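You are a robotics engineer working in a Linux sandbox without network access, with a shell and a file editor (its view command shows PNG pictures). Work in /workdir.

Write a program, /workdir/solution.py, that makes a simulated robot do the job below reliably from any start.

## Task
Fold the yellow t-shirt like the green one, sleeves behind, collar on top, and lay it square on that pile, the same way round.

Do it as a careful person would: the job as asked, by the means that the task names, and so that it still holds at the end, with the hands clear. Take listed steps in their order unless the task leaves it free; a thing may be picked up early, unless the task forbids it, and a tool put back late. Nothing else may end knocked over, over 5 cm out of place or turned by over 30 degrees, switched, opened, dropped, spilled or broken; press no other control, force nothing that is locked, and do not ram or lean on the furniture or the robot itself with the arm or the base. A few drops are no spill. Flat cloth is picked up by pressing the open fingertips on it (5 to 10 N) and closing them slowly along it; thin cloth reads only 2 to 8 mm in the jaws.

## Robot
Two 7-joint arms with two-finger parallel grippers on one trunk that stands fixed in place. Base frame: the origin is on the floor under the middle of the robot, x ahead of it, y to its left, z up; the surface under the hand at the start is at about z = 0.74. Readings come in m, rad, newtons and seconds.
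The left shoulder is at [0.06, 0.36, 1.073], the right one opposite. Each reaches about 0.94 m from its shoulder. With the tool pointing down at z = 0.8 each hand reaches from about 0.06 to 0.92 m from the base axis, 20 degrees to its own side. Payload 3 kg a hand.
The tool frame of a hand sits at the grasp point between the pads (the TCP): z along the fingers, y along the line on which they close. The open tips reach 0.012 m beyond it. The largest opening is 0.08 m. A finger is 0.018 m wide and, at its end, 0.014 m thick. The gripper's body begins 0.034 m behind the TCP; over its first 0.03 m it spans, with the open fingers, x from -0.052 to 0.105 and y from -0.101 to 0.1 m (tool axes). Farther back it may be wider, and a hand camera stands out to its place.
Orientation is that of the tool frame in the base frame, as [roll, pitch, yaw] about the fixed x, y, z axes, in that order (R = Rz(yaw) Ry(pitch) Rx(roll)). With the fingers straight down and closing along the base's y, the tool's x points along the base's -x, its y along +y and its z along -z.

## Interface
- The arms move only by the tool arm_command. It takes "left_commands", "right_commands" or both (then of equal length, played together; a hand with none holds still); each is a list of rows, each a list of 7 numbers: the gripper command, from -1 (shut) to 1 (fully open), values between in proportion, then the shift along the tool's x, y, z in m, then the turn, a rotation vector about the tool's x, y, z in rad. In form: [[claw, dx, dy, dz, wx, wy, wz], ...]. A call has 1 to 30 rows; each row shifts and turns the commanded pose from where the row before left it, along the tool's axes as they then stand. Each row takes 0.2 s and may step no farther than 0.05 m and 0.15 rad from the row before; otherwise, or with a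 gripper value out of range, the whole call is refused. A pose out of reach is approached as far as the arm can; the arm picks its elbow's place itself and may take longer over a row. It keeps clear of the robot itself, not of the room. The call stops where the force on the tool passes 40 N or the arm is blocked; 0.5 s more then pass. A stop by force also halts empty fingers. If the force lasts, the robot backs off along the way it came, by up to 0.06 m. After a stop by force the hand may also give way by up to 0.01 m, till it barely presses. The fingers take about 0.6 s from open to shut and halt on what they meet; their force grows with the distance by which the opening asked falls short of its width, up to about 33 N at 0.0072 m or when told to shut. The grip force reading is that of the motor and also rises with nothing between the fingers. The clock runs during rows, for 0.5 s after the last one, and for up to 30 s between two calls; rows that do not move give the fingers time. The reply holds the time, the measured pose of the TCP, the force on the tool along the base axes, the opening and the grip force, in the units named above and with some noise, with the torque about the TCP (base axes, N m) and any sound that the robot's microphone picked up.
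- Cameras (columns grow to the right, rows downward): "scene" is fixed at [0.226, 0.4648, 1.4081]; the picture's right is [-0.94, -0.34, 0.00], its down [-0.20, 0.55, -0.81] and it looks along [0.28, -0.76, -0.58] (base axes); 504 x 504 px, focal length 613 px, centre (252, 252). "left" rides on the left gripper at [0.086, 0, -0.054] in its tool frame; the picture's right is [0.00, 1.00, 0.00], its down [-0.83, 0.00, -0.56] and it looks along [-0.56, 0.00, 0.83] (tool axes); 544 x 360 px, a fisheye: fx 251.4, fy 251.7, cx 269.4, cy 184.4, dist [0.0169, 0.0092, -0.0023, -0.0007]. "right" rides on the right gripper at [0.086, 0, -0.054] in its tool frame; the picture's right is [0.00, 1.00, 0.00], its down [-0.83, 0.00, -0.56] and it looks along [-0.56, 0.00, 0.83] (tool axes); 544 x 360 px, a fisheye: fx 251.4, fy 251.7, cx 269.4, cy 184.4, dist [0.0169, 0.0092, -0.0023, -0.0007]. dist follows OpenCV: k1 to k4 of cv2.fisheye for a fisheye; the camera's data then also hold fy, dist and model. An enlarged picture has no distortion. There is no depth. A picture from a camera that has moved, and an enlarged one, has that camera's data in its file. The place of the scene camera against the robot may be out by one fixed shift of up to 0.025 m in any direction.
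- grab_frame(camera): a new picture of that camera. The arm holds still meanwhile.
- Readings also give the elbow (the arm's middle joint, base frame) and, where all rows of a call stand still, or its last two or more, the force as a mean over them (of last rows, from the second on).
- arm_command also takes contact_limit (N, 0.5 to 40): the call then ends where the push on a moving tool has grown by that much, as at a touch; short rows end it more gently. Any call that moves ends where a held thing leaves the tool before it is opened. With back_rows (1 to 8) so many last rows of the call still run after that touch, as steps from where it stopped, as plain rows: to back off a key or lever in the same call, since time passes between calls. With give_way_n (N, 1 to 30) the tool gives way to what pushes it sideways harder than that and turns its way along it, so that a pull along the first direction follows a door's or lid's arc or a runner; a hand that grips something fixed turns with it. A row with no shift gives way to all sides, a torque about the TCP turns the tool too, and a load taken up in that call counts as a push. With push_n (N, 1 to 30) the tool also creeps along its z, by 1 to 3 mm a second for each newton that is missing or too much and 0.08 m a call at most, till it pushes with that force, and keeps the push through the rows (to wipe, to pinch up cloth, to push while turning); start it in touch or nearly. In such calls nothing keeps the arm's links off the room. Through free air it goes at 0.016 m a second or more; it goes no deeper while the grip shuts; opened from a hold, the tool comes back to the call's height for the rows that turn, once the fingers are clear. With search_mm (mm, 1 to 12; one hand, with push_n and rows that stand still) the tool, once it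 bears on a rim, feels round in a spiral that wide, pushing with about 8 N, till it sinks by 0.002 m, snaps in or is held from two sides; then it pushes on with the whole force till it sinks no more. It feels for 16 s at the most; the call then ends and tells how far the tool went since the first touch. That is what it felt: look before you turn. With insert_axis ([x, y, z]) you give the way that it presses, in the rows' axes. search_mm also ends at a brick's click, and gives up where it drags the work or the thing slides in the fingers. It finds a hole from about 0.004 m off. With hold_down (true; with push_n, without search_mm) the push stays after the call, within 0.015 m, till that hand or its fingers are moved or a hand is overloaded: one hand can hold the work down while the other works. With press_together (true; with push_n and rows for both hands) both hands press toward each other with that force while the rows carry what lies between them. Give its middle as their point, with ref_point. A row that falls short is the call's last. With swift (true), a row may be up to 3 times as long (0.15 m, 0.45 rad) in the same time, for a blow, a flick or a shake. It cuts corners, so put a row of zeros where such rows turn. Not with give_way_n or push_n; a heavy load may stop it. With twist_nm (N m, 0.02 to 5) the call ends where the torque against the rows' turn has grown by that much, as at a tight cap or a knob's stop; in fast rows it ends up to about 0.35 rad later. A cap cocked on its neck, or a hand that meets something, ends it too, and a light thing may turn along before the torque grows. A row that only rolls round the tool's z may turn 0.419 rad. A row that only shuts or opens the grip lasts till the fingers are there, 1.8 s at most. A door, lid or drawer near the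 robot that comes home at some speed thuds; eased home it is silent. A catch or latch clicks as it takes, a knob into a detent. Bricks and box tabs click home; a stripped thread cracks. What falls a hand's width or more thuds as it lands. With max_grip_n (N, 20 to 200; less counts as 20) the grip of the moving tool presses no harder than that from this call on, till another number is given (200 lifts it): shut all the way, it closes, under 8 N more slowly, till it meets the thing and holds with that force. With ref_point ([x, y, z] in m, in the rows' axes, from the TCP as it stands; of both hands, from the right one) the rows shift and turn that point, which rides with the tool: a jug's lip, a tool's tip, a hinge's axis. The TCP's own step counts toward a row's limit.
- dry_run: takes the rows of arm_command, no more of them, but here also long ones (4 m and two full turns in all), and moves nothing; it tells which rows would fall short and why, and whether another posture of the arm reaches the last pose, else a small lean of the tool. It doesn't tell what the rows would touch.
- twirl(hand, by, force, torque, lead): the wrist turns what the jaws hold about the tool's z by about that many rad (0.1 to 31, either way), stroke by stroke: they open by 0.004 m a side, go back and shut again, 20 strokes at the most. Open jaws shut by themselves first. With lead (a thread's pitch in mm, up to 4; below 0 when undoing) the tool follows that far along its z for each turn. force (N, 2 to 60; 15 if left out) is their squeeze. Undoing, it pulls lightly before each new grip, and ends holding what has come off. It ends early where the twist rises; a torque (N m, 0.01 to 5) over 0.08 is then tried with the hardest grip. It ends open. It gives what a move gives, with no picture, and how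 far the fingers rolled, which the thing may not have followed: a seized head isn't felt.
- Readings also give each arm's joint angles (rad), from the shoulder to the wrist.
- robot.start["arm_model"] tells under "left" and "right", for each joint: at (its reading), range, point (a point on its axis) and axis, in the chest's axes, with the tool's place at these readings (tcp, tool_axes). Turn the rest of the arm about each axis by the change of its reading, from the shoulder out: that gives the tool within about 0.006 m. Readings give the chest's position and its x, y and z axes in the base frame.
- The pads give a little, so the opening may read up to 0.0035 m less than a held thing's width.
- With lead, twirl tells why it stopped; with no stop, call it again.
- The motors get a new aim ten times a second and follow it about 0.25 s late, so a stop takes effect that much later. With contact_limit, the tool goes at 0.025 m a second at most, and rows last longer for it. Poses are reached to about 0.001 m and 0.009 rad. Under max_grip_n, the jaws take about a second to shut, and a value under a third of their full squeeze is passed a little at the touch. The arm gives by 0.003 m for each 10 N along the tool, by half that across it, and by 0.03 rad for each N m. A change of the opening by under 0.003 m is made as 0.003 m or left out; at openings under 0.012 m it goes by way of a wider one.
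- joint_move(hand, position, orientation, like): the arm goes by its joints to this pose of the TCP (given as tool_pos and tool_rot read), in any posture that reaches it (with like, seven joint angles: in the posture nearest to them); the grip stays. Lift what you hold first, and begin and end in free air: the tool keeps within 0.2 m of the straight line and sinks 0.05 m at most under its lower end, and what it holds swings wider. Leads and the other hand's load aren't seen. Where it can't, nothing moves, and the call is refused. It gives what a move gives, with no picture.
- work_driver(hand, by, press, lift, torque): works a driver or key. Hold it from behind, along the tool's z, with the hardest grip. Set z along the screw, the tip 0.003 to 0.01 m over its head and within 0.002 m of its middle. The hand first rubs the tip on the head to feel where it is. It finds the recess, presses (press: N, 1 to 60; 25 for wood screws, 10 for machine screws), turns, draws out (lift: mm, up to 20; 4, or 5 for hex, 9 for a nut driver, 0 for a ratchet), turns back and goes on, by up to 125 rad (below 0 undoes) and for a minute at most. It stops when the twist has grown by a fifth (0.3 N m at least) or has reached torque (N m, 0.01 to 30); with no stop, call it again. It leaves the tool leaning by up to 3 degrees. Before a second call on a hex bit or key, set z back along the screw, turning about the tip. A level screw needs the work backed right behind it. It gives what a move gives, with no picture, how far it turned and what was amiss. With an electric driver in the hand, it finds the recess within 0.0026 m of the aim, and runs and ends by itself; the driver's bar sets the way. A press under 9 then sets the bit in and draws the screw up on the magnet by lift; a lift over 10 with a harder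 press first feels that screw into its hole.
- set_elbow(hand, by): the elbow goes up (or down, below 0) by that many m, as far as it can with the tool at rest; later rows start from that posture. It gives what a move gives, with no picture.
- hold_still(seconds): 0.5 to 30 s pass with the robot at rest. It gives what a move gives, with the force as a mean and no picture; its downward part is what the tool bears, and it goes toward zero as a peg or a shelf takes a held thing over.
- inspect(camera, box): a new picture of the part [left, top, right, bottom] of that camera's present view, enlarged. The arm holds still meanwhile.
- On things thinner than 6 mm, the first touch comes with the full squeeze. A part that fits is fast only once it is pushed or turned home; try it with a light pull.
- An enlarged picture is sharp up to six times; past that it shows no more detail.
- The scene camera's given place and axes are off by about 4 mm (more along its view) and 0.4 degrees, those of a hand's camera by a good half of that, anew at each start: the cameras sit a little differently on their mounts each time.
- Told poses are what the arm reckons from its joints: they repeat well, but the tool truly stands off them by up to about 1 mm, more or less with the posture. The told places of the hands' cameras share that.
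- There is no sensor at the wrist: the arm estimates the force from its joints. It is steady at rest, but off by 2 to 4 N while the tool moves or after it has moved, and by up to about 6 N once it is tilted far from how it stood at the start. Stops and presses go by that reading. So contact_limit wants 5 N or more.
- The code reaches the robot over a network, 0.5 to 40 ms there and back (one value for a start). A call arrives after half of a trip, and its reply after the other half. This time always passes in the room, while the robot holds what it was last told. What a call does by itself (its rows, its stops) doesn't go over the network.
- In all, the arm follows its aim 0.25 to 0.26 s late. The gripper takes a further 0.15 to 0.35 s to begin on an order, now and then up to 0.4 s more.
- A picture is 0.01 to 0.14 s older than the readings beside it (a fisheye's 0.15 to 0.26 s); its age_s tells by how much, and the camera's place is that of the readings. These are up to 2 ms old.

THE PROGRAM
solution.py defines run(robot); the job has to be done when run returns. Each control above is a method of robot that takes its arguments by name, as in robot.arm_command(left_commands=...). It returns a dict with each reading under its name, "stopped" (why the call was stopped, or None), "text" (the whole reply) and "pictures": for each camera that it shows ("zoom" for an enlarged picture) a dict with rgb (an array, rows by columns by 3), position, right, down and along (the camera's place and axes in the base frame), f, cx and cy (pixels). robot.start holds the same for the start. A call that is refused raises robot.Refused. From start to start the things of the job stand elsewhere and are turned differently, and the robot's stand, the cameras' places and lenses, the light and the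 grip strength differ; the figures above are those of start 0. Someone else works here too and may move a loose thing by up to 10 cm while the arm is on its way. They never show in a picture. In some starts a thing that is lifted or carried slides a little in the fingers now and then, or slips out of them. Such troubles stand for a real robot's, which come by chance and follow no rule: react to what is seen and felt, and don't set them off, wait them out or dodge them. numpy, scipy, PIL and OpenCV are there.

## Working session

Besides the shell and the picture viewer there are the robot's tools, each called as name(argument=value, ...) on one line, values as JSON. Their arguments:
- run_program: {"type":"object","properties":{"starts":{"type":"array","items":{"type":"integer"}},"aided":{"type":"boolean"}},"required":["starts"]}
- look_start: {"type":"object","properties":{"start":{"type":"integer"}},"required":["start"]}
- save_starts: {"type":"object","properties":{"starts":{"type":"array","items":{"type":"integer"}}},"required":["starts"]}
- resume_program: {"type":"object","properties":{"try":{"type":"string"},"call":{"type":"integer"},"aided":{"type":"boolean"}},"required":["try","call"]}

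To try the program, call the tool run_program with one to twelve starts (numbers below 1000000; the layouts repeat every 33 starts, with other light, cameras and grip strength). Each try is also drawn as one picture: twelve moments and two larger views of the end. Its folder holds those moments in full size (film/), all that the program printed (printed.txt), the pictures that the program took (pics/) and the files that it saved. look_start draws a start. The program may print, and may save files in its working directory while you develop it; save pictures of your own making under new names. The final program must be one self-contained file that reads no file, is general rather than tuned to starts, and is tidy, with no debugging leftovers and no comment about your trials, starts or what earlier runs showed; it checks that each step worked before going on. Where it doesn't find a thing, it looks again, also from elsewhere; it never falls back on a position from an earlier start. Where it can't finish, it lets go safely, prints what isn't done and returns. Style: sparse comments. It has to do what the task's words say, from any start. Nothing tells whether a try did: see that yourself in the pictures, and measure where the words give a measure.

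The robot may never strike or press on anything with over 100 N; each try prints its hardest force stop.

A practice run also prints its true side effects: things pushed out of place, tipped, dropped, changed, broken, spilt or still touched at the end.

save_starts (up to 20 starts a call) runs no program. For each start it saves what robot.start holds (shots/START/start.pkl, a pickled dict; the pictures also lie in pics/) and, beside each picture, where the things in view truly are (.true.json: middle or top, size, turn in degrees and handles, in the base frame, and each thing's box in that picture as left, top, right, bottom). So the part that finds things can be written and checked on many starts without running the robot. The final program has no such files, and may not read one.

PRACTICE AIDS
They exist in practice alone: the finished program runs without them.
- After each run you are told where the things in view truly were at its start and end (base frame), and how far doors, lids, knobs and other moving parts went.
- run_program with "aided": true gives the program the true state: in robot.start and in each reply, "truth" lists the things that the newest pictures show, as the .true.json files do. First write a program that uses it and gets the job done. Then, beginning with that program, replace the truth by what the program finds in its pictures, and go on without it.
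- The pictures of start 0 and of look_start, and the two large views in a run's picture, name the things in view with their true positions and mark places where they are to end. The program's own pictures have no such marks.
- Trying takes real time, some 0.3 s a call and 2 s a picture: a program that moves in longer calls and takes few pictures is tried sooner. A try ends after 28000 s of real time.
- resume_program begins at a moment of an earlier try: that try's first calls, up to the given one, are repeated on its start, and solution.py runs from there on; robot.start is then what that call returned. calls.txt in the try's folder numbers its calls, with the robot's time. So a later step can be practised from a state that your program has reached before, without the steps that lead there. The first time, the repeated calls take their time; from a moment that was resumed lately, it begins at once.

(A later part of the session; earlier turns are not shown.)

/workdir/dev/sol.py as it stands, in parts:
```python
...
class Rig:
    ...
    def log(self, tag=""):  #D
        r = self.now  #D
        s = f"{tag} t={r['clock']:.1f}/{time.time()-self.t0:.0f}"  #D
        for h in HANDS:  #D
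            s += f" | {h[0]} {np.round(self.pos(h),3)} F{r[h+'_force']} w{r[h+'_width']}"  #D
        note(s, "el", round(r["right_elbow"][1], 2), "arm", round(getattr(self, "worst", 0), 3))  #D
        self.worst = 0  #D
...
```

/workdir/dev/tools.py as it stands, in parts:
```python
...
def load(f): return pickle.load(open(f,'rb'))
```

```bash
cd /workdir; cat > dev/lg.sh <<'EOF'
#!/bin/bash
# lg.sh run start...
r=$1; shift
for s in "$@"; do echo "=== $s"; grep -v -e '^   pile ' -e '^   swing' runs/${r}_start$s/log.txt | sed -e 's/ F\[[^]]*\]//' -e 's/\[ /[/g; s/  */ /g' | cut -c1-${W:-210}; done
EOF
chmod +x dev/lg.sh; dev/lg.sh 021 1 8 14 18 22 26 9 0
```

```text
=== 1
site 0.428 -0.628 0.372 [0.652, -0.454] [0.699, -0.16]
pile [0.644, -0.435] 35.66 wall -0.64 0.11500000208616257 []
free goal [0.614, -0.33] strip at 0.115 0.08
dry fold -1 [0.614, -0.33] [0.548, 0.295]
shoulders t=10.6/27 | l [0.623 0.276 0.85 ] w0.0362 | r [0.471 0.277 0.851] F[1.1, -1.0, -1.0] w0.0362 el -0.06 arm -0.512
 possible every row is in reach
 hung 0 t=15.1/36 | l [0.634 0.055 1.201] w0.0362 | r [0.464 0.055 1.199] F[0.4, -1.2, -0.9] w0.0362 el -0.32 arm -0.418
 turned t=19.0/42 | l [0.565 -0.061 1.22 ] w0.0362 | r [0.663 -0.2 1.221] F[-0.7, -0.7, 0.3] w0.0362 el -0.46 arm -0.538
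[2.424, -0.902, -1.477, 1.26, -0.735, 1.826, -1.48]
 elbow [0.235, -0.372, 1.3481] [2.735, -0.36, -2.363, 1.311, -0.058, 1.628, -1.847] 20.8
swung t=20.8/45 | l [0.565 -0.061 1.22 ] w0.0362 | r [0.662 -0.2 1.221] F[0.4, 0.6, -0.6] w0.0362 el -0.37 arm -0.487
legs t=25.7/53 | l [0.605 -0.233 0.876] w0.0362 | r [0.705 -0.368 0.874] F[-1.8, -0.1, -1.7] w0.0362 el -0.46 arm -0.568
dry fold 1 [0.614, -0.33] [0.548, -0.1]
 dry left hand would fall short: row 5 (row 5: the arm would meet the other arm; short by 0.071 m and 0.262 rad; another posture of the arm reaches the last pose)
TROUBLE the arms would meet
off 0.0
end t=52.3/103 | l [0.5 0.22 1.12] w0.04 | r [0.329 -0.3 1.15 ] F[0.0, -0.4, 0.8] w0.0403 el -0.34 arm -0.584
=== 8
site 0.436 -0.536 0.458 [0.607, -0.382] [0.686, 0.009]
pile [0.604, -0.375] -10.89 wall -0.538 0.12300000339746475 []
free goal [0.589, -0.27] strip at 0.147 0.112
dry fold -1 [0.589, -0.27] [0.556, 0.327]
shoulders t=12.3/30 | l [0.632 0.306 0.85 ] w0.0357 | r [0.48 0.307 0.85 ] F[1.0, -0.8, 0.6] w0.0357 el -0.13 arm -0.475
 possible right hand would fall short: row 4, 5, 6, 7, 8 (row 4: the arm would meet the other arm; short by 0.052 m and 0.0 rad; another posture of the arm reaches the last pose)
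 possible every row is in reach
 hung 0.25 t=16.9/41 | l [0.636 0.116 1.2 ] w0.0357 | r [0.474 0.058 1.2 ] F[1.0, -1.1, 0.2] w0.0357 el -0.3 arm -0.401
 turned t=19.6/46 | l [0.605 0.014 1.22 ] w0.0357 | r [0.574 -0.154 1.219] F[2.0, -1.1, 0.4] w0.0357 el -0.33 arm -0.448
[-0.173, -0.103, 0.469, 1.826, 0.237, 1.323, -1.136]
 elbow [0.106, -0.3298, 1.3951] [-0.173, -0.105, 0.469, 1.826, 0.237, 1.321, -1.133] 20.4
swung t=20.4/48 | l [0.605 0.014 1.22 ] w0.0357 | r [0.574 -0.153 1.219] F[2.3, -0.8, 0.4] w0.0357 el -0.33 arm -0.448
legs t=25.4/56 | l [0.657 -0.197 0.877] w0.0357 | r [0.624 -0.364 0.875] F[1.8, -0.4, -0.8] w0.0357 el -0.41 arm -0.526
dry fold 1 [0.589, -0.27] [0.556, -0.068]
shoulders t=39.2/81 | l [0.48 -0.046 0.848] w0.0357 | r [0.631 -0.047 0.85 ] F[0.3, 0.7, 0.0] w0.0354 el -0.39 arm -0.503
 possible every row is in reach
 hung 0 t=42.9/87 | l [0.47 0.173 1.2 ] w0.0357 | r [0.641 0.17 1.2 ] F[1.7, -1.3, 1.0] w0.0354 el -0.24 arm -0.316
 !! [array([0.605, 0.014, 1.22 ]), array([0.573, -0.153, 1.22 ])] ['the right forearm leant on something, up to 81 N', 'stops so far: 1', 'stopped in row 14 (right hand): the arm was blocked (forearm on somethi
trouble t=46.4/93 | l [0.6 0.018 1.222] w0.0357 | r [0.575 -0.145 1.218] F[1.7, -1.0, 0.1] w0.0354 el -0.44 arm -0.549
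TROUBLE stopped in row 14 (right hand): the arm was blocked (forearm on something outside); the commanded pose is now the measured one
 !! [array([0.607, 0.058, 1.282]), array([0.568, -0.186, 1.277])] ['the right forearm leant on something, up to 121 N', 'hardest press of base, trunk or arm so far: 43 N', 'stops so far: 2', 'stopped in row 1 (
trouble t=50.3/100 | l [0.603 0.038 1.282] w0.0398 | r [0.57 -0.163 1.278] F[1.2, -1.3, 0.6] w0.0394 el -0.43 arm -0.549
 !! [array([0.5 , -0.22, 1.12])] ['the right forearm leant on something, up to 77 N', 'hardest press of base, trunk or arm so far: 43 N', 'stops so far: 3', 'stopped in row 3 (right hand): the arm was blocked (
trouble t=54.9/107 | l [0.502 0.22 1.121] w0.0398 | r [0.563 -0.165 1.263] F[0.3, 0.3, 0.2] w0.0394 el -0.43 arm -0.542
 !! [array([0.5 , -0.22, 1.12])] ['the right forearm leant on something, up to 78 N', 'hardest press of base, trunk or arm so far: 43 N', 'stops so far: 4', 'stopped in row 3 (right hand): the arm was blocked (
trouble t=57.6/112 | l [0.5 0.22 1.119] w0.0398 | r [0.557 -0.167 1.25 ] F[1.8, -0.7, 0.6] w0.0394 el -0.43 arm -0.542
off 0.0
end t=65.0/127 | l [0.5 0.22 1.119] w0.0398 | r [0.33 -0.3 1.15] F[2.5, -0.7, -0.7] w0.0394 el -0.34 arm -0.454
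=== 14
site 0.432 -0.54 0.462 [0.726, -0.366] [0.588, -0.049]
pile [0.71, -0.356] -20.407 wall -0.538 0.1080000028014183 []
free goal [0.59, -0.221] strip at 0.209 0.174
pile [0.71, -0.359] -20.455 wall -0.538 0.10499999672174454 []
goal [0.59, -0.209] strain 0.264
stroke [0.84, -0.407] [-0.937, 0.349] 0.165 -20.455
 down t=14.4/34 | l [0.401 0.12 1.249] w0.08 | r [0.839 -0.407 0.764] F[-0.9, -0.9, 0.7] w0.0701 el -0.24 arm -0.487
 slid t=17.6/43 | l [0.401 0.12 1.249] w0.08 | r [0.673 -0.345 0.763] F[0.3, -0.1, -0.4] w0.0701 el -0.11 arm -0.379
pile [0.549, -0.305] -17.495 wall -0.536 0.09399999678134918 []
goal [0.549, -0.26] strain 0.045
stroke [0.549, -0.422] [0.005, 1.0] 0.045 -107.495
 down t=35.4/76 | l [0.478 0.25 1.201] w0.08 | r [0.548 -0.422 0.764] F[0.4, -2.4, 1.1] w0.0701 el -0.19 arm -0.457
 slid t=36.8/80 | l [0.479 0.25 1.201] w0.08 | r [0.549 -0.371 0.765] F[0.3, -1.2, 1.0] w0.0701 el -0.17 arm -0.412
pile [0.548, -0.263] -13.476 wall -0.536 0.08900000154972076 []
goal [0.548, -0.263] strain 0
dry fold -1 [0.548, -0.263] [0.552, 0.337]
shoulders t=50.2/110 | l [0.629 0.319 0.851] w0.0362 | r [0.476 0.317 0.849] F[-0.4, -0.5, -1.0] w0.0355 el -0.09 arm -0.429
 possible right hand would fall short: row 4, 5, 6, 7, 8 (row 4: the arm would meet the other arm; short by 0.044 m and 0.0 rad; another posture of the arm reaches the last pose)
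 possible every row is in reach
 hung 0.25 t=54.3/122 | l [0.632 0.125 1.2 ] w0.0362 | r [0.472 0.07 1.201] F[-0.1, -0.4, -0.4] w0.0355 el -0.3 arm -0.402
 turned t=56.7/126 | l [0.569 0.019 1.22 ] w0.0362 | r [0.531 -0.146 1.219] F[-0.2, 0.6, -1.1] w0.0355 el -0.38 arm -0.494
[0.773, -0.234, -0.36, 1.967, 0.086, 1.272, -0.949]
 elbow [0.0818, -0.379, 1.398] [0.771, -0.232, -0.36, 1.963, 0.084, 1.272, -0.942] 57.5
swung t=57.5/128 | l [0.569 0.019 1.22 ] w0.0362 | r [0.531 -0.146 1.22 ] F[-0.1, -0.2, -0.9] w0.0355 el -0.38 arm -0.494
legs t=62.7/135 | l [0.62 -0.194 0.876] w0.0362 | r [0.578 -0.359 0.876] F[0.5, 1.2, 2.1] w0.0355 el -0.3 arm -0.493
dry fold 1 [0.548, -0.263] [0.552, -0.058]
shoulders t=76.0/163 | l [0.475 -0.037 0.85 ] w0.0362 | r [0.627 -0.038 0.85 ] F[0.2, -0.9, 1.1] w0.0364 el -0.36 arm -0.474
 possible every row is in reach
 hung 0 t=79.8/170 | l [0.468 0.182 1.2 ] w0.0362 | r [0.637 0.181 1.2 ] F[1.2, -1.0, -0.8] w0.0364 el -0.23 arm -0.319
 turned t=83.4/176 | l [0.569 0.018 1.22 ] w0.0362 | r [0.531 -0.146 1.22 ] F[0.2, 1.4, -0.5] w0.0364 el -0.27 arm -0.387
[-0.67, -0.368, 0.874, 1.948, 0.476, 1.367, -1.237]
 elbow [0.0531, -0.2929, 1.3931] [-0.49, -0.309, 0.74, 1.955, 0.398, 1.339, -1.183] 84.5
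swung t=84.5/178 | l [0.57 0.019 1.22 ] w0.0362 | r [0.531 -0.147 1.22 ] F[0.8, 0.5, -0.1] w0.0364 el -0.29 arm -0.41
legs t=90.2/188 | l [0.617 -0.194 0.876] w0.0362 | r [0.577 -0.358 0.876] F[0.4, -0.1, 0.6] w0.0364 el -0.42 arm -0.544
stroke [0.423, -0.189] [0.86, -0.51] 0.188 -13.476
 down t=108.2/223 | l [0.481 0.251 1.201] w0.08 | r [0.424 -0.189 0.764] F[-1.1, 0.4, 0.4] w0.0705 el -0.16 arm -0.507
 !! [array([0.597, -0.292, 0.764])] ['stops so far: 1, the hardest at 40 N', 'stopped in row 5 (right hand): the force on the tool passed its limit at 40 N (the readings are from after the stop); the commanded 
trouble t=109.7/227 | l [0.481 0.251 1.201] w0.08 | r [0.458 -0.209 0.765] F[-0.9, -1.1, -1.3] w0.0705 el -0.17 arm -0.356
back [0.573, -0.27] home [0.71, -0.359] [0.543, -0.259] [0.568, -0.265]
stroke [0.45, -0.188] [0.834, -0.552] 0.163 -13.476
 down t=120.6/249 | l [0.481 0.251 1.201] w0.08 | r [0.45 -0.188 0.764] F[-1.1, 0.0, 0.3] w0.0705 el -0.16 arm -0.421
 !! [array([0.598, -0.286, 0.764])] ['stops so far: 2, the hardest at 40 N', 'stopped in row 4 (right hand): the force on the tool passed its limit at 40 N (the readings are from after the stop); the commanded 
trouble t=122.0/253 | l [0.481 0.251 1.201] w0.08 | r [0.479 -0.206 0.767] F[-1.7, 0.6, -0.1] w0.0705 el -0.18 arm -0.352
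back [0.59, -0.276] home [0.71, -0.359] [0.543, -0.259] [0.585, -0.272]
stroke [0.467, -0.194] [0.834, -0.552] 0.146 -13.476
 down t=132.9/273 | l [0.481 0.251 1.201] w0.08 | r [0.466 -0.195 0.764] F[-1.7, -1.0, 0.2] w0.0705 el -0.18 arm -0.424
 !! [array([0.6 , -0.282, 0.764])] ['stops so far: 3, the hardest at 40 N', 'stopped in row 4 (right hand): the force on the tool passed its limit at 40 N (the readings are from after the stop); the commanded p
trouble t=134.2/276 | l [0.481 0.251 1.201] w0.08 | r [0.489 -0.21 0.767] F[-1.0, -0.7, 0.1] w0.0705 el -0.19 arm -0.357
back [0.602, -0.282] home [0.71, -0.359] [0.543, -0.259] [0.596, -0.278]
stroke [0.481, -0.193] [0.805, -0.593] 0.133 -13.476
 down t=145.2/302 | l [0.481 0.251 1.201] w0.08 | r [0.481 -0.193 0.764] F[-0.5, 0.6, 0.9] w0.0705 el -0.18 arm -0.429
 !! [array([0.599, -0.28 , 0.764])] ['stops so far: 4, the hardest at 40 N', 'stopped in row 5 (right hand): the force on the tool passed its limit at 40 N (the readings are from after the stop); the commanded 
trouble t=146.8/315 | l [0.481 0.251 1.201] w0.08 | r [0.517 -0.22 0.768] F[-0.5, -0.2, 0.2] w0.0705 el -0.2 arm -0.365
back [0.628, -0.292] home [0.71, -0.359] [0.543, -0.259] [0.623, -0.288]
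off 0.105
end t=154.6/333 | l [0.481 0.251 1.201] w0.08 | r [0.33 -0.3 1.15] F[1.0, -0.8, 0.4] w0.0705 el -0.34 arm -0.454
=== 18
site 0.528 -0.628 0.392 [0.765, -0.39] [0.791, -0.116]
pile [0.751, -0.382] -8.235 wall -0.634 0.0949999988079071 []
free goal [0.661, -0.172] strip at 0.162 0.162
pile [0.751, -0.382] -8.288 wall -0.634 0.08900000154972076 []
goal [0.661, -0.172] strain 0.193
stroke [0.781, -0.499] [-0.253, 0.968] 0.226 -98.288
 down t=13.9/38 | l [0.4 0.12 1.25] w0.0802 | r [0.781 -0.499 0.764] F[-1.6, 0.4, 0.3] w0.0699 el -0.26 arm -0.53
 slid t=17.9/117 | l [0.4 0.12 1.25] w0.0802 | r [0.723 -0.273 0.763] F[-0.2, -1.9, -0.3] w0.0699 el -0.12 arm -0.328
pile [0.706, -0.164] -7.951 wall -0.634 0.0 []
goal [0.691, -0.089] strain 0.033
stroke [0.731, -0.28] [-0.21, 0.978] 0.076 -97.951
 down t=31.3/159 | l [0.48 0.337 1.2 ] w0.0802 | r [0.731 -0.281 0.763] F[0.7, 1.7, -0.7] w0.0699 el -0.28 arm -0.421
 slid t=33.1/193 | l [0.48 0.337 1.2 ] w0.0802 | r [0.713 -0.198 0.764] F[0.1, -0.6, 0.7] w0.0699 el -0.22 arm -0.33
pile [0.692, -0.088] -7.675 wall -0.634 0.0 []
goal [0.692, -0.088] strain 0
dry fold -1 [0.692, -0.088] [0.648, 0.377]
shoulders t=45.7/240 | l [0.724 0.356 0.852] w0.0365 | r [0.57 0.359 0.855] F[-1.2, 0.9, -0.8] w0.0365 el -0.08 arm -0.38
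 possible left hand would fall short: row 6, 7 (row 6: the arm would meet the other arm; short by 0.005 m and 0.0 rad; another posture of the arm reaches the last pose) / right hand would fall short: row 7 (row
 possible every row is in reach
 hung 0.25 t=50.4/252 | l [0.728 0.168 1.198] w0.0365 | r [0.567 0.108 1.198] F[0.5, 0.4, -1.3] w0.0365 el -0.23 arm -0.337
 turned t=52.7/257 | l [0.632 0.196 1.22 ] w0.0365 | r [0.609 0.028 1.22 ] F[-0.1, 0.8, -0.8] w0.0365 el -0.27 arm -0.376
[0.614, 0.291, -0.051, 1.339, 0.168, 1.386, -0.897]
 elbow [0.2011, -0.2659, 1.3521] [0.614, 0.291, -0.052, 1.34, 0.168, 1.384, -0.894] 53.5
swung t=53.5/259 | l [0.632 0.196 1.22 ] w0.0365 | r [0.609 0.028 1.22 ] F[0.2, 0.9, -1.1] w0.0365 el -0.27 arm -0.377
legs t=58.5/268 | l [0.754 -0.012 0.877] w0.0365 | r [0.73 -0.178 0.875] F[0.6, -2.0, 0.2] w0.0365 el -0.28 arm -0.399
dry fold 1 [0.692, -0.088] [0.648, -0.053]
 dry left hand would fall short: row 7 (row 7: the arm would meet the other arm; short by 0.052 m and 0.0 rad; another posture of the arm reaches the last pose)
TROUBLE the arms would meet
stroke [0.667, 0.028] [0.214, -0.977] 0.299 -97.675
 !! [array([0.667, 0.028, 0.764])] ["stopped in row 8 (right hand): the force on the tool changed by as much as was asked; the commanded pose now lies on the row's line, as far along as the tool got"]
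trouble t=94.3/412 | l [0.48 0.413 1.2 ] w0.0802 | r [0.668 0.03 0.772] F[-3.2, -0.5, 4.1] w0.0695 el -0.1 arm -0.481
back [0.693, -0.091] home [0.751, -0.382] [0.688, -0.086] [0.689, -0.089]
stroke [0.668, 0.025] [0.214, -0.977] 0.296 -97.675
 !! [array([0.668, 0.025, 0.764])] ["stopped in row 7 (right hand): the force on the tool changed by as much as was asked; the commanded pose now lies on the row's line, as far along as the tool got"]
trouble t=104.5/495 | l [0.48 0.413 1.2 ] w0.0802 | r [0.668 0.027 0.772] F[-1.9, -0.8, 6.2] w0.0695 el -0.1 arm -0.351
back [0.693, -0.09] home [0.751, -0.382] [0.688, -0.086] [0.689, -0.087]
stroke [0.668, 0.026] [0.214, -0.977] 0.298 -97.675
 down t=114.4/568 | l [0.48 0.413 1.2 ] w0.0802 | r [0.67 0.028 0.77 ] F[-2.6, 1.4, 8.4] w0.0695 el -0.1 arm -0.352
 !! [array([0.733, -0.271, 0.764])] ['stops so far: 1, the hardest at 40 N', 'stopped in row 6 (right hand): the force on the tool passed its limit at 40 N (the readings are from after the stop); the commanded 
trouble t=116.1/607 | l [0.48 0.413 1.2 ] w0.0802 | r [0.682 -0.03 0.765] F[-2.8, 2.1, 2.4] w0.0695 el -0.1 arm -0.176
back [0.691, -0.14] home [0.751, -0.382] [0.688, -0.086] [0.686, -0.137]
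stroke [0.659, -0.023] [0.263, -0.965] 0.25 -97.675
 down t=125.9/665 | l [0.48 0.413 1.2 ] w0.0802 | r [0.659 -0.023 0.765] F[-2.2, -0.1, 3.6] w0.0695 el -0.1 arm -0.352
 !! [array([0.726, -0.27 , 0.764])] ['stops so far: 2, the hardest at 40 N', 'stopped in row 8 (right hand): the force on the tool passed its limit at 40 N (the readings are from after the stop); the commanded 
trouble t=128.0/702 | l [0.48 0.413 1.2 ] w0.0802 | r [0.68 -0.101 0.768] F[-1.5, 1.6, -0.3] w0.0695 el -0.12 arm -0.213
back [0.706, -0.21] home [0.751, -0.382] [0.688, -0.086] [0.702, -0.207]
off 0.178
end t=136.0/730 | l [0.48 0.413 1.2 ] w0.0802 | r [0.33 -0.299 1.15 ] F[0.0, 0.4, -0.9] w0.0695 el -0.34 arm -0.455
=== 22
site 0.238 -0.58 0.41 [0.418, -0.382] [0.48, -0.145]
pile [0.423, -0.38] -15.093 wall -0.588 0.09399999678134918 []
free goal [0.423, -0.32] strip at 0.103 0.068
pile [0.423, -0.38] -15.175 wall -0.586 0.09700000286102295 []
goal [0.423, -0.32] strain 0.057
stroke [0.422, -0.495] [0.015, 1.0] 0.06 -105.175
 down t=14.1/36 | l [0.4 0.12 1.25] w0.08 | r [0.422 -0.496 0.765] F[-1.1, 0.1, -0.8] w0.0699 el -0.25 arm -0.49
 slid t=15.6/52 | l [0.4 0.12 1.25] w0.08 | r [0.422 -0.43 0.764] F[-0.4, -0.7, -0.6] w0.0699 el -0.22 arm -0.442
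pile [0.421, -0.321] -10.222 wall -0.586 0.08900000154972076 []
goal [0.421, -0.321] strain 0
dry fold -1 [0.421, -0.321] [0.547, 0.274]
shoulders t=29.0/104 | l [0.624 0.253 0.85 ] w0.0359 | r [0.475 0.253 0.848] F[-1.8, 0.1, 0.4] w0.0361 el -0.12 arm -0.455
 possible every row is in reach
 hung 0 t=33.2/114 | l [0.629 0.035 1.201] w0.0359 | r [0.462 0.033 1.2 ] F[-1.4, -0.2, -0.4] w0.0361 el -0.32 arm -0.422
 turned t=36.3/119 | l [0.566 -0.037 1.22 ] w0.0359 | r [0.536 -0.205 1.22 ] F[0.5, 1.0, 0.1] w0.0361 el -0.41 arm -0.522
[0.873, -0.298, -0.541, 1.991, 0.026, 1.306, -1.056]
 elbow [0.0772, -0.4061, 1.396] [0.873, -0.297, -0.541, 1.991, 0.026, 1.306, -1.056] 37.1
swung t=37.1/121 | l [0.566 -0.037 1.22 ] w0.0359 | r [0.536 -0.204 1.22 ] F[-0.1, 1.3, 0.5] w0.0361 el -0.41 arm -0.522
 !! [array([0.487, -0.247, 0.876]), array([0.457, -0.414, 0.876])] ['the right forearm leant on something, up to 49 N', 'hardest press of base, trunk or arm so far: 45 N', 'stops so far: 1', 'stopped in row 7 (
trouble t=39.8/125 | l [0.488 -0.214 1.223] w0.0359 | r [0.46 -0.379 1.222] F[-0.6, -0.4, -0.3] w0.0361 el -0.47 arm -0.584
TROUBLE stopped in row 7 (right hand): the arm was blocked; the commanded pose is now the measured one
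dry fold 1 [0.421, -0.321] [0.523, -0.121]
shoulders t=58.3/162 | l [0.447 -0.101 0.85 ] w0.0357 | r [0.6 -0.101 0.85 ] F[-1.4, -1.2, -0.5] w0.0357 el -0.3 arm -0.584
 possible every row is in reach
 hung 0 t=62.0/169 | l [0.438 0.121 1.199] w0.0357 | r [0.606 0.119 1.2 ] F[0.5, 0.9, -0.8] w0.0357 el -0.23 arm -0.327
 turned t=66.1/177 | l [0.566 -0.037 1.22 ] w0.0357 | r [0.536 -0.205 1.218] F[-1.4, -0.1, -1.0] w0.0357 el -0.34 arm -0.463
[0.023, -0.258, 0.197, 1.997, 0.244, 1.321, -1.23]
 elbow [0.0573, -0.3442, 1.3989] [0.023, -0.258, 0.197, 1.997, 0.244, 1.321, -1.23] 67.0
swung t=67.0/178 | l [0.566 -0.037 1.22 ] w0.0357 | r [0.536 -0.205 1.218] F[-1.4, 0.0, -1.0] w0.0357 el -0.34 arm -0.463
legs t=72.0/187 | l [0.486 -0.246 0.874] w0.0357 | r [0.456 -0.414 0.876] F[-2.0, -0.9, -2.6] w0.0357 el -0.38 arm -0.553
stroke [0.419, -0.208] [0.022, -1.0] 0.059 -100.222
 down t=86.8/280 | l [0.482 0.25 1.202] w0.0798 | r [0.419 -0.207 0.766] F[-2.7, -0.4, 5.3] w0.0697 el -0.09 arm -0.525
 !! [array([0.42 , -0.273, 0.764])] ['hardest press of base, trunk or arm so far: 45 N', 'stops so far: 2, the hardest at 40 N', 'stopped in row 5 (right hand): the force on the tool passed its limit at 40 N (t
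trouble t=88.3/315 | l [0.482 0.25 1.202] w0.0798 | r [0.42 -0.253 0.766] F[-2.4, -0.5, -1.5] w0.0697 el -0.1 arm -0.296
back [0.422, -0.36] home [0.423, -0.38] [0.416, -0.317] [0.416, -0.356]
stroke [0.413, -0.245] [0.072, -0.997] 0.021 -100.222
 down t=98.3/374 | l [0.482 0.25 1.202] w0.0798 | r [0.413 -0.245 0.764] F[-2.4, -1.5, -0.6] w0.0697 el -0.12 arm -0.42
 slid t=99.2/391 | l [0.482 0.25 1.202] w0.0798 | r [0.417 -0.271 0.767] F[-1.8, 1.9, 6.4] w0.0697 el -0.12 arm -0.319
back [0.424, -0.377] home [0.423, -0.38] [0.416, -0.317] [0.418, -0.373]
off 0.003
end t=107.4/429 | l [0.482 0.25 1.202] w0.0798 | r [0.33 -0.3 1.15] F[-1.4, 0.0, -0.4] w0.0697 el -0.34 arm -0.456
=== 26
site 0.282 -0.624 0.362 [0.459, -0.452] [0.452, -0.203]
pile [0.46, -0.444] 8.67 wall -0.644 0.1120000034570694 []
free goal [0.46, -0.369] strip at 0.044 0.009
dry fold -1 [0.46, -0.369] [0.547, 0.224]
shoulders t=9.0/23 | l [0.623 0.202 0.85 ] w0.0357 | r [0.471 0.203 0.85 ] F[1.2, -0.4, 1.0] w0.0358 el -0.15 arm -0.51
 possible every row is in reach
 hung 0 t=13.7/31 | l [0.632 -0.016 1.199] w0.0357 | r [0.462 -0.016 1.2 ] F[0.9, 0.6, -0.5] w0.0358 el -0.34 arm -0.446
 turned t=16.6/36 | l [0.537 -0.085 1.22 ] w0.0357 | r [0.563 -0.253 1.22 ] F[0.0, -1.5, 0.6] w0.0358 el -0.39 arm -0.505
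[0.771, -0.188, -0.579, 1.874, 0.103, 1.414, -1.545]
 elbow [0.097, -0.3872, 1.3958] [0.771, -0.19, -0.578, 1.876, 0.099, 1.412, -1.538] 17.4
swung t=17.4/37 | l [0.538 -0.085 1.22 ] w0.0357 | r [0.563 -0.253 1.22 ] F[0.1, -0.9, -0.1] w0.0358 el -0.39 arm -0.505
legs t=22.4/44 | l [0.497 -0.278 0.876] w0.0357 | r [0.522 -0.446 0.876] F[0.7, -0.3, 0.0] w0.0358 el -0.31 arm -0.545
dry fold 1 [0.46, -0.369] [0.523, -0.171]
shoulders t=35.9/69 | l [0.45 -0.152 0.851] w0.0358 | r [0.599 -0.151 0.849] F[0.6, 0.4, -0.2] w0.0355 el -0.31 arm -0.531
 possible left hand would fall short: row 4, 5 (row 4: the arm would meet the other arm; short by 0.025 m and 0.0 rad; another posture of the arm reaches the last pose)
 possible every row is in reach
 hung 0.25 t=39.0/74 | l [0.444 0.098 1.199] w0.0358 | r [0.604 0.04 1.2 ] F[0.5, 0.6, 1.4] w0.0355 el -0.25 arm -0.354
 turned t=42.0/80 | l [0.537 -0.085 1.22 ] w0.0358 | r [0.563 -0.253 1.221] F[0.0, 0.2, 0.8] w0.0355 el -0.35 arm -0.471
[0.024, -0.152, 0.099, 1.866, 0.222, 1.438, -1.625]
 elbow [0.0929, -0.3512, 1.3981] [0.024, -0.152, 0.099, 1.864, 0.22, 1.442, -1.627] 42.8
swung t=42.8/81 | l [0.537 -0.085 1.22 ] w0.0358 | r [0.563 -0.253 1.221] F[0.1, -0.2, 0.1] w0.0355 el -0.35 arm -0.471
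legs t=48.5/89 | l [0.497 -0.278 0.877] w0.0358 | r [0.524 -0.446 0.876] F[1.3, 0.1, 0.0] w0.0355 el -0.38 arm -0.565
off 0.0
end t=61.5/111 | l [0.48 0.249 1.201] w0.08 | r [0.329 -0.3 1.15 ] F[-0.7, 0.5, 1.6] w0.0355 el -0.34 arm -0.531
=== 9
site 0.288 -0.58 0.41 [0.555, -0.359] [0.544, -0.086]
pile [0.546, -0.36] -25.73 wall -0.588 0.0949999988079071 []
free goal [0.486, -0.315] strip at 0.122 0.087
dry fold -1 [0.486, -0.315] [0.547, 0.302]
shoulders t=10.1/28 | l [0.624 0.282 0.851] w0.0362 | r [0.47 0.283 0.852] F[0.7, 1.7, 0.4] w0.036 el -0.12 arm -0.47
 possible every row is in reach
 hung 0 t=14.2/38 | l [0.631 0.062 1.199] w0.0362 | r [0.464 0.06 1.198] F[0.7, 2.2, -0.7] w0.036 el -0.3 arm -0.402
 turned t=17.1/43 | l [0.588 -0.038 1.219] w0.0362 | r [0.514 -0.19 1.22 ] F[1.6, 2.1, -1.3] w0.036 el -0.39 arm -0.511
[0.606, -0.342, -0.258, 2.08, 0.063, 1.248, -0.784]
 elbow [0.047, -0.3949, 1.3968] [0.604, -0.342, -0.257, 2.082, 0.061, 1.246, -0.78] 17.9
swung t=17.9/44 | l [0.587 -0.038 1.219] w0.0362 | r [0.514 -0.19 1.219] F[1.8, 2.1, -1.5] w0.036 el -0.39 arm -0.511
legs t=22.9/51 | l [0.57 -0.263 0.878] w0.0362 | r [0.497 -0.415 0.877] F[-1.6, -1.0, 1.0] w0.036 el -0.34 arm -0.551
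dry fold 1 [0.486, -0.315] [0.523, -0.093]
shoulders t=36.1/76 | l [0.448 -0.07 0.849] w0.036 | r [0.6 -0.071 0.849] F[1.7, -1.3, 1.1] w0.036 el -0.35 arm -0.541
 possible every row is in reach
 hung 0 t=39.3/82 | l [0.439 0.148 1.199] w0.036 | r [0.606 0.148 1.201] F[-1.3, -0.1, -0.4] w0.036 el -0.23 arm -0.326
 turned t=43.0/88 | l [0.587 -0.039 1.22 ] w0.036 | r [0.512 -0.192 1.219] F[1.1, 2.8, -1.1] w0.036 el -0.29 arm -0.413
[-0.387, -0.41, 0.569, 2.077, 0.394, 1.312, -1.04]
 elbow [0.0239, -0.3241, 1.3959] [-0.15, -0.365, 0.38, 2.082, 0.302, 1.285, -0.972] 44.1
swung t=44.1/89 | l [0.587 -0.039 1.22 ] w0.036 | r [0.512 -0.192 1.219] F[-0.1, 1.7, -1.7] w0.036 el -0.32 arm -0.442
legs t=49.1/97 | l [0.569 -0.26 0.876] w0.036 | r [0.496 -0.413 0.876] F[-0.6, -0.6, 0.1] w0.036 el -0.39 arm -0.564
off 0.0
end t=60.6/119 | l [0.481 0.25 1.2 ] w0.0799 | r [0.33 -0.3 1.15] F[-0.1, 0.8, -1.4] w0.036 el -0.34 arm -0.535
=== 0
site 0.238 -0.536 0.456 [0.421, -0.331] [0.421, -0.038]
pile [0.422, -0.33] -4.792 wall -0.54 0.08500000089406967 []
free goal [0.422, -0.285] strip at 0.121 0.086
pile [0.422, -0.33] -4.754 wall -0.54 0.10999999940395355 []
goal [0.422, -0.285] strain 0.045
stroke [0.424, -0.442] [-0.017, 1.0] 0.045 -94.754
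 down t=17.7/42 | l [0.479 0.249 1.201] w0.0801 | r [0.425 -0.444 0.764] F[-1.0, -0.8, -0.2] w0.0699 el -0.24 arm -0.486
 slid t=19.1/45 | l [0.479 0.249 1.201] w0.0801 | r [0.423 -0.39 0.764] F[-1.7, -1.3, -0.3] w0.0699 el -0.21 arm -0.414
pile [0.416, -0.285] 0.075 wall -0.54 0.09000000357627869 []
goal [0.416, -0.285] strain 0
dry fold -1 [0.416, -0.285] [0.547, 0.292]
shoulders t=31.6/74 | l [0.624 0.273 0.85 ] w0.0363 | r [0.474 0.275 0.851] F[0.2, -1.3, -0.2] w0.0363 el -0.11 arm -0.434
 possible every row is in reach
 hung 0 t=35.7/82 | l [0.631 0.051 1.2 ] w0.0363 | r [0.461 0.049 1.199] F[0.0, -1.2, -0.5] w0.0363 el -0.31 arm -0.414
 turned t=38.6/88 | l [5.50e-01 -1.00e-03 1.22e+00] w0.0363 | r [0.55 -0.169 1.22 ] F[0.7, -0.4, -0.4] w0.0363 el -0.38 arm -0.496
[0.948, -0.192, -0.585, 1.888, 0.084, 1.342, -1.222]
 elbow [0.1011, -0.381, 1.3961] [0.946, -0.192, -0.583, 1.89, 0.08, 1.34, -1.215] 39.5
swung t=39.5/90 | l [5.50e-01 -1.00e-03 1.22e+00] w0.0363 | r [0.55 -0.17 1.22] F[1.0, -0.6, 0.0] w0.0363 el -0.38 arm -0.496
 !! [array([0.467, -0.2 , 0.876]), array([0.467, -0.37 , 0.876])] ['the right forearm leant on something, up to 40 N', 'hardest press of base, trunk or arm so far: 33 N', 'stops so far: 1', 'stopped in row 4 (r
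trouble t=41.5/93 | l [0.51 -0.083 1.221] w0.0363 | r [0.513 -0.25 1.218] F[-0.1, -2.3, 0.6] w0.0363 el -0.43 arm -0.541
TROUBLE stopped in row 4 (right hand): the arm was blocked (forearm on something outside); the commanded pose is now the measured one
dry fold 1 [0.416, -0.285] [0.523, -0.103]
shoulders t=59.0/128 | l [0.447 -0.084 0.85 ] w0.0363 | r [0.6 -0.083 0.85 ] F[0.0, -0.4, -2.1] w0.0357 el -0.31 arm -0.543
 possible every row is in reach
 hung 0 t=62.5/138 | l [0.439 0.138 1.199] w0.0363 | r [0.606 0.137 1.2 ] F[-0.6, -0.7, 0.0] w0.0357 el -0.23 arm -0.326
 turned t=65.6/143 | l [5.50e-01 -1.00e-03 1.22e+00] w0.0363 | r [0.55 -0.17 1.22] F[1.3, -1.1, -0.3] w0.0357 el -0.34 arm -0.455
[0.003, -0.166, 0.272, 1.89, 0.248, 1.358, -1.346]
 elbow [0.087, -0.338, 1.3979] [0.003, -0.164, 0.272, 1.89, 0.246, 1.36, -1.347] 66.5
swung t=66.5/145 | l [0.55 -0. 1.221] w0.0363 | r [0.55 -0.17 1.22] F[1.4, -1.1, -0.6] w0.0357 el -0.34 arm -0.455
legs t=71.5/153 | l [0.468 -0.202 0.877] w0.0363 | r [0.466 -0.371 0.876] F[-0.8, -0.1, 0.5] w0.0357 el -0.37 arm -0.509
stroke [0.399, -0.174] [0.151, -0.989] 0.046 -89.925
 down t=86.8/222 | l [0.48 0.25 1.2 ] w0.0801 | r [0.399 -0.173 0.764] F[-1.9, -1.7, 0.4] w0.0696 el -0.11 arm -0.475
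 !! [array([0.407, -0.225, 0.764])] ['hardest press of base, trunk or arm so far: 33 N', 'stops so far: 2, the hardest at 40 N', 'stopped in row 4 (right hand): the force on the tool passed its limit at 40 N (t
trouble t=88.2/255 | l [0.481 0.25 1.199] w0.0801 | r [0.405 -0.213 0.767] F[-1.1, -0.5, 0.8] w0.0696 el -0.11 arm -0.271
back [0.422, -0.319] home [0.422, -0.33] [0.41, -0.283] [0.416, -0.317]
off 0.011
end t=95.7/290 | l [0.48 0.25 1.2 ] w0.0801 | r [0.33 -0.299 1.15 ] F[0.3, -1.2, -0.7] w0.0696 el -0.34 arm -0.455
```

```bash
cd /workdir && grep -h -e swing -e 'dry fold' runs/021_start0/log.txt runs/021_start8/log.txt runs/021_start1/log.txt runs/021_start22/log.txt| cut -c1-140; head -20 runs/021_start0/calls.txt | cut -c1-200; ls runs/021_start0; python3 - <<'EOF'
import pickle,numpy as np
d=pickle.load(open('/workdir/shots/0/start.pkl','rb'))
m=d['arm_model']['right']
for k,v in m.items(): print(k,np.round(v,3).tolist() if not isinstance(v,str) else v)
EOF
```

```text
   swing [-0.287, -0.547, 0.421, 2.434, 0.228, 1.224, 1.57] [-0.26, -0.541, 0.396, 2.433, 0.216, 1.222, 1.583]
   swing [-0.286, -0.547, 0.422, 2.433, 0.229, 1.224, 1.573] [-0.258, -0.541, 0.398, 2.435, 0.216, 1.222, 1.583]
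   swing [1.981, 0.601, -1.794, 2.787, 0.662, 0.664, 1.223] [1.97, 0.623, -1.782, 2.782, 0.693, 0.679, 1.196]
   swing [-0.249, -0.524, 0.485, 2.402, 0.251, 1.222, 1.662] [-0.243, -0.525, 0.478, 2.405, 0.25, 1.218, 1.662]
dry fold -1 [0.416, -0.285] [0.547, 0.292]
   swing [-0.249, -0.523, 0.486, 2.402, 0.251, 1.222, 1.663] [-0.229, -0.517, 0.468, 2.402, 0.241, 1.218, 1.672]
dry fold 1 [0.416, -0.285] [0.523, -0.103]
   swing [-0.249, -0.523, 0.486, 2.402, 0.251, 1.222, 1.663] [-0.262, -0.527, 0.496, 2.403, 0.26, 1.222, 1.658]
   swing [-0.266, -0.539, 0.452, 2.212, 0.229, 1.428, 1.666] [-0.269, -0.541, 0.452, 2.211, 0.232, 1.428, 1.665]
   swing [-0.266, -0.539, 0.452, 2.212, 0.229, 1.428, 1.666] [-0.26, -0.539, 0.447, 2.211, 0.225, 1.428, 1.669]
   swing [-0.064, -0.949, 0.202, 2.633, 0.165, 1.449, -0.465] [-0.04, -0.949, 0.187, 2.637, 0.152, 1.443, -0.449]
   swing [-1.388, -0.193, 1.367, 1.977, 0.202, 1.211, 1.473] [-1.354, -0.161, 1.344, 1.977, 0.173, 1.204, 1.494]
dry fold -1 [0.589, -0.27] [0.556, 0.327]
   swing [-1.333, -0.19, 1.326, 1.985, 0.197, 1.209, 1.49] [-1.292, -0.159, 1.299, 1.984, 0.161, 1.204, 1.518]
dry fold 1 [0.589, -0.27] [0.556, -0.068]
   swing [-1.333, -0.19, 1.326, 1.985, 0.197, 1.209, 1.49] [-1.286, -0.159, 1.292, 1.986, 0.166, 1.206, 1.511]
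   swing [-0.064, -0.949, 0.202, 2.633, 0.165, 1.449, -0.466] [-0.045, -0.946, 0.188, 2.635, 0.154, 1.445, -0.452]
   swing [1.045, 0.282, -1.236, 1.798, 0.28, 1.26, 1.305] [1.012, 0.262, -1.192, 1.798, 0.257, 1.258, 1.321]
dry fold -1 [0.614, -0.33] [0.548, 0.295]
   swing [1.148, 0.254, -1.295, 1.834, 0.258, 1.248, 1.348] [1.114, 0.234, -1.251, 1.831, 0.234, 1.25, 1.363]
dry fold 1 [0.614, -0.33] [0.548, -0.1]
   swing [1.148, 0.254, -1.295, 1.834, 0.258, 1.248, 1.348] [1.112, 0.22, -1.243, 1.838, 0.216, 1.237, 1.379]
   swing [-0.064, -0.949, 0.202, 2.633, 0.165, 1.449, -0.466] [-0.042, -0.951, 0.185, 2.639, 0.155, 1.443, -0.454]
   swing [-0.34, -0.555, 0.354, 2.453, 0.196, 1.222, 1.468] [-0.333, -0.557, 0.349, 2.456, 0.195, 1.216, 1.468]
   swing [-0.337, -0.555, 0.357, 2.453, 0.197, 1.222, 1.472] [-0.332, -0.559, 0.351, 2.457, 0.197, 1.218, 1.471]
   swing [1.826, 0.607, -1.772, 2.768, 0.664, 0.684, 1.273] [1.819, 0.632, -1.761, 2.766, 0.7, 0.7, 1.251]
   swing [-0.278, -0.543, 0.436, 2.427, 0.234, 1.224, 1.591] [-0.276, -0.545, 0.433, 2.429, 0.232, 1.222, 1.592]
dry fold -1 [0.421, -0.321] [0.547, 0.274]
   swing [-0.279, -0.543, 0.434, 2.428, 0.233, 1.224, 1.59] [-0.267, -0.543, 0.424, 2.431, 0.23, 1.218, 1.593]
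dry fold 1 [0.421, -0.321] [0.523, -0.121]
   swing [-0.279, -0.543, 0.434, 2.428, 0.233, 1.224, 1.59] [-0.281, -0.543, 0.438, 2.426, 0.232, 1.229, 1.588]
   swing [-0.294, -0.557, 0.402, 2.236, 0.211, 1.429, 1.593] [-0.29, -0.553, 0.401, 2.232, 0.206, 1.431, 1.593]
   swing [-0.294, -0.557, 0.402, 2.236, 0.211, 1.429, 1.593] [-0.284, -0.557, 0.394, 2.239, 0.209, 1.426, 1.599]
   swing [-0.349, -0.568, 0.328, 2.26, 0.176, 1.428, 1.476] [-0.349, -0.569, 0.33, 2.26, 0.175, 1.428, 1.475]
   swing [-0.064, -0.949, 0.202, 2.633, 0.165, 1.449, -0.466] [-0.04, -0.946, 0.187, 2.634, 0.148, 1.445, -0.447]
1 0.0 s dry_run
2 1.9 s arm_command
3 1.9 s grab_frame
4 2.0 s grab_frame
5 5.3 s joint_move
6 5.3 s grab_frame
7 5.4 s inspect
8 5.4 s grab_frame
9 5.6 s dry_run
10 7.8 s arm_command
11 8.5 s joint_move
12 8.5 s grab_frame
13 8.5 s inspect
14 8.6 s grab_frame
15 13.1 s joint_move
16 13.1 s dry_run
17 14.2 s arm_command
18 14.2 s dry_run
19 17.7 s arm_command
20 17.8 s dry_run
calls.txt
film
film.png
log.txt
pics
printed.txt
solution.py
v001_site_l.pkl
v002_site_r.pkl
v003_pile_r.pkl
v004_pile_rz.pkl
v005_pile_r.pkl
v006_pile_rz.pkl
v007_pile_r.pkl
v008_pile_rz.pkl
v009_pile_r.pkl
v010_pile_rz.pkl
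v011_pile_r.pkl
v012_pile_rz.pkl
v013_pile_r.pkl
v014_pile_rz.pkl
v015_pile_r.pkl
v016_pile_rz.pkl
at [0.077, 0.035, 0.01, 2.05, -0.001, 1.056, 0.086]
range [[-2.862, 2.862], [-1.728, 1.728], [-2.862, 2.862], [0.105, 3.037], [-2.862, 2.862], [-0.576, 3.124], [-3.648, 2.077]]
point [[0.06, -0.36, 0.0], [0.06, -0.36, 0.0], [0.071, -0.359, 0.316], [0.153, -0.352, 0.313], [0.527, -0.32, 0.196], [0.527, -0.32, 0.196], [0.614, -0.312, 0.089]]
axis [[0.0, 0.0, 1.0], [-0.077, 0.997, 0.0], [0.035, 0.003, 0.999], [-0.086, 0.996, 0.0], [0.867, 0.075, -0.492], [-0.087, 0.996, -0.0], [0.0, -0.0, -1.0]]Traceback (most recent call last):
  File "<stdin>", line 4, in <module>
    return _wrapfunc(a, 'round', decimals=decimals, out=out)
    return _wrapit(obj, method, *args, **kwds)
    result = getattr(arr, method)(*args, **kwds)
numpy._core._exceptions._UFuncOutputCastingError: Cannot cast ufunc 'multiply' output from dtype('float64') to dtype('bool') with casting rule 'same_kind'
```

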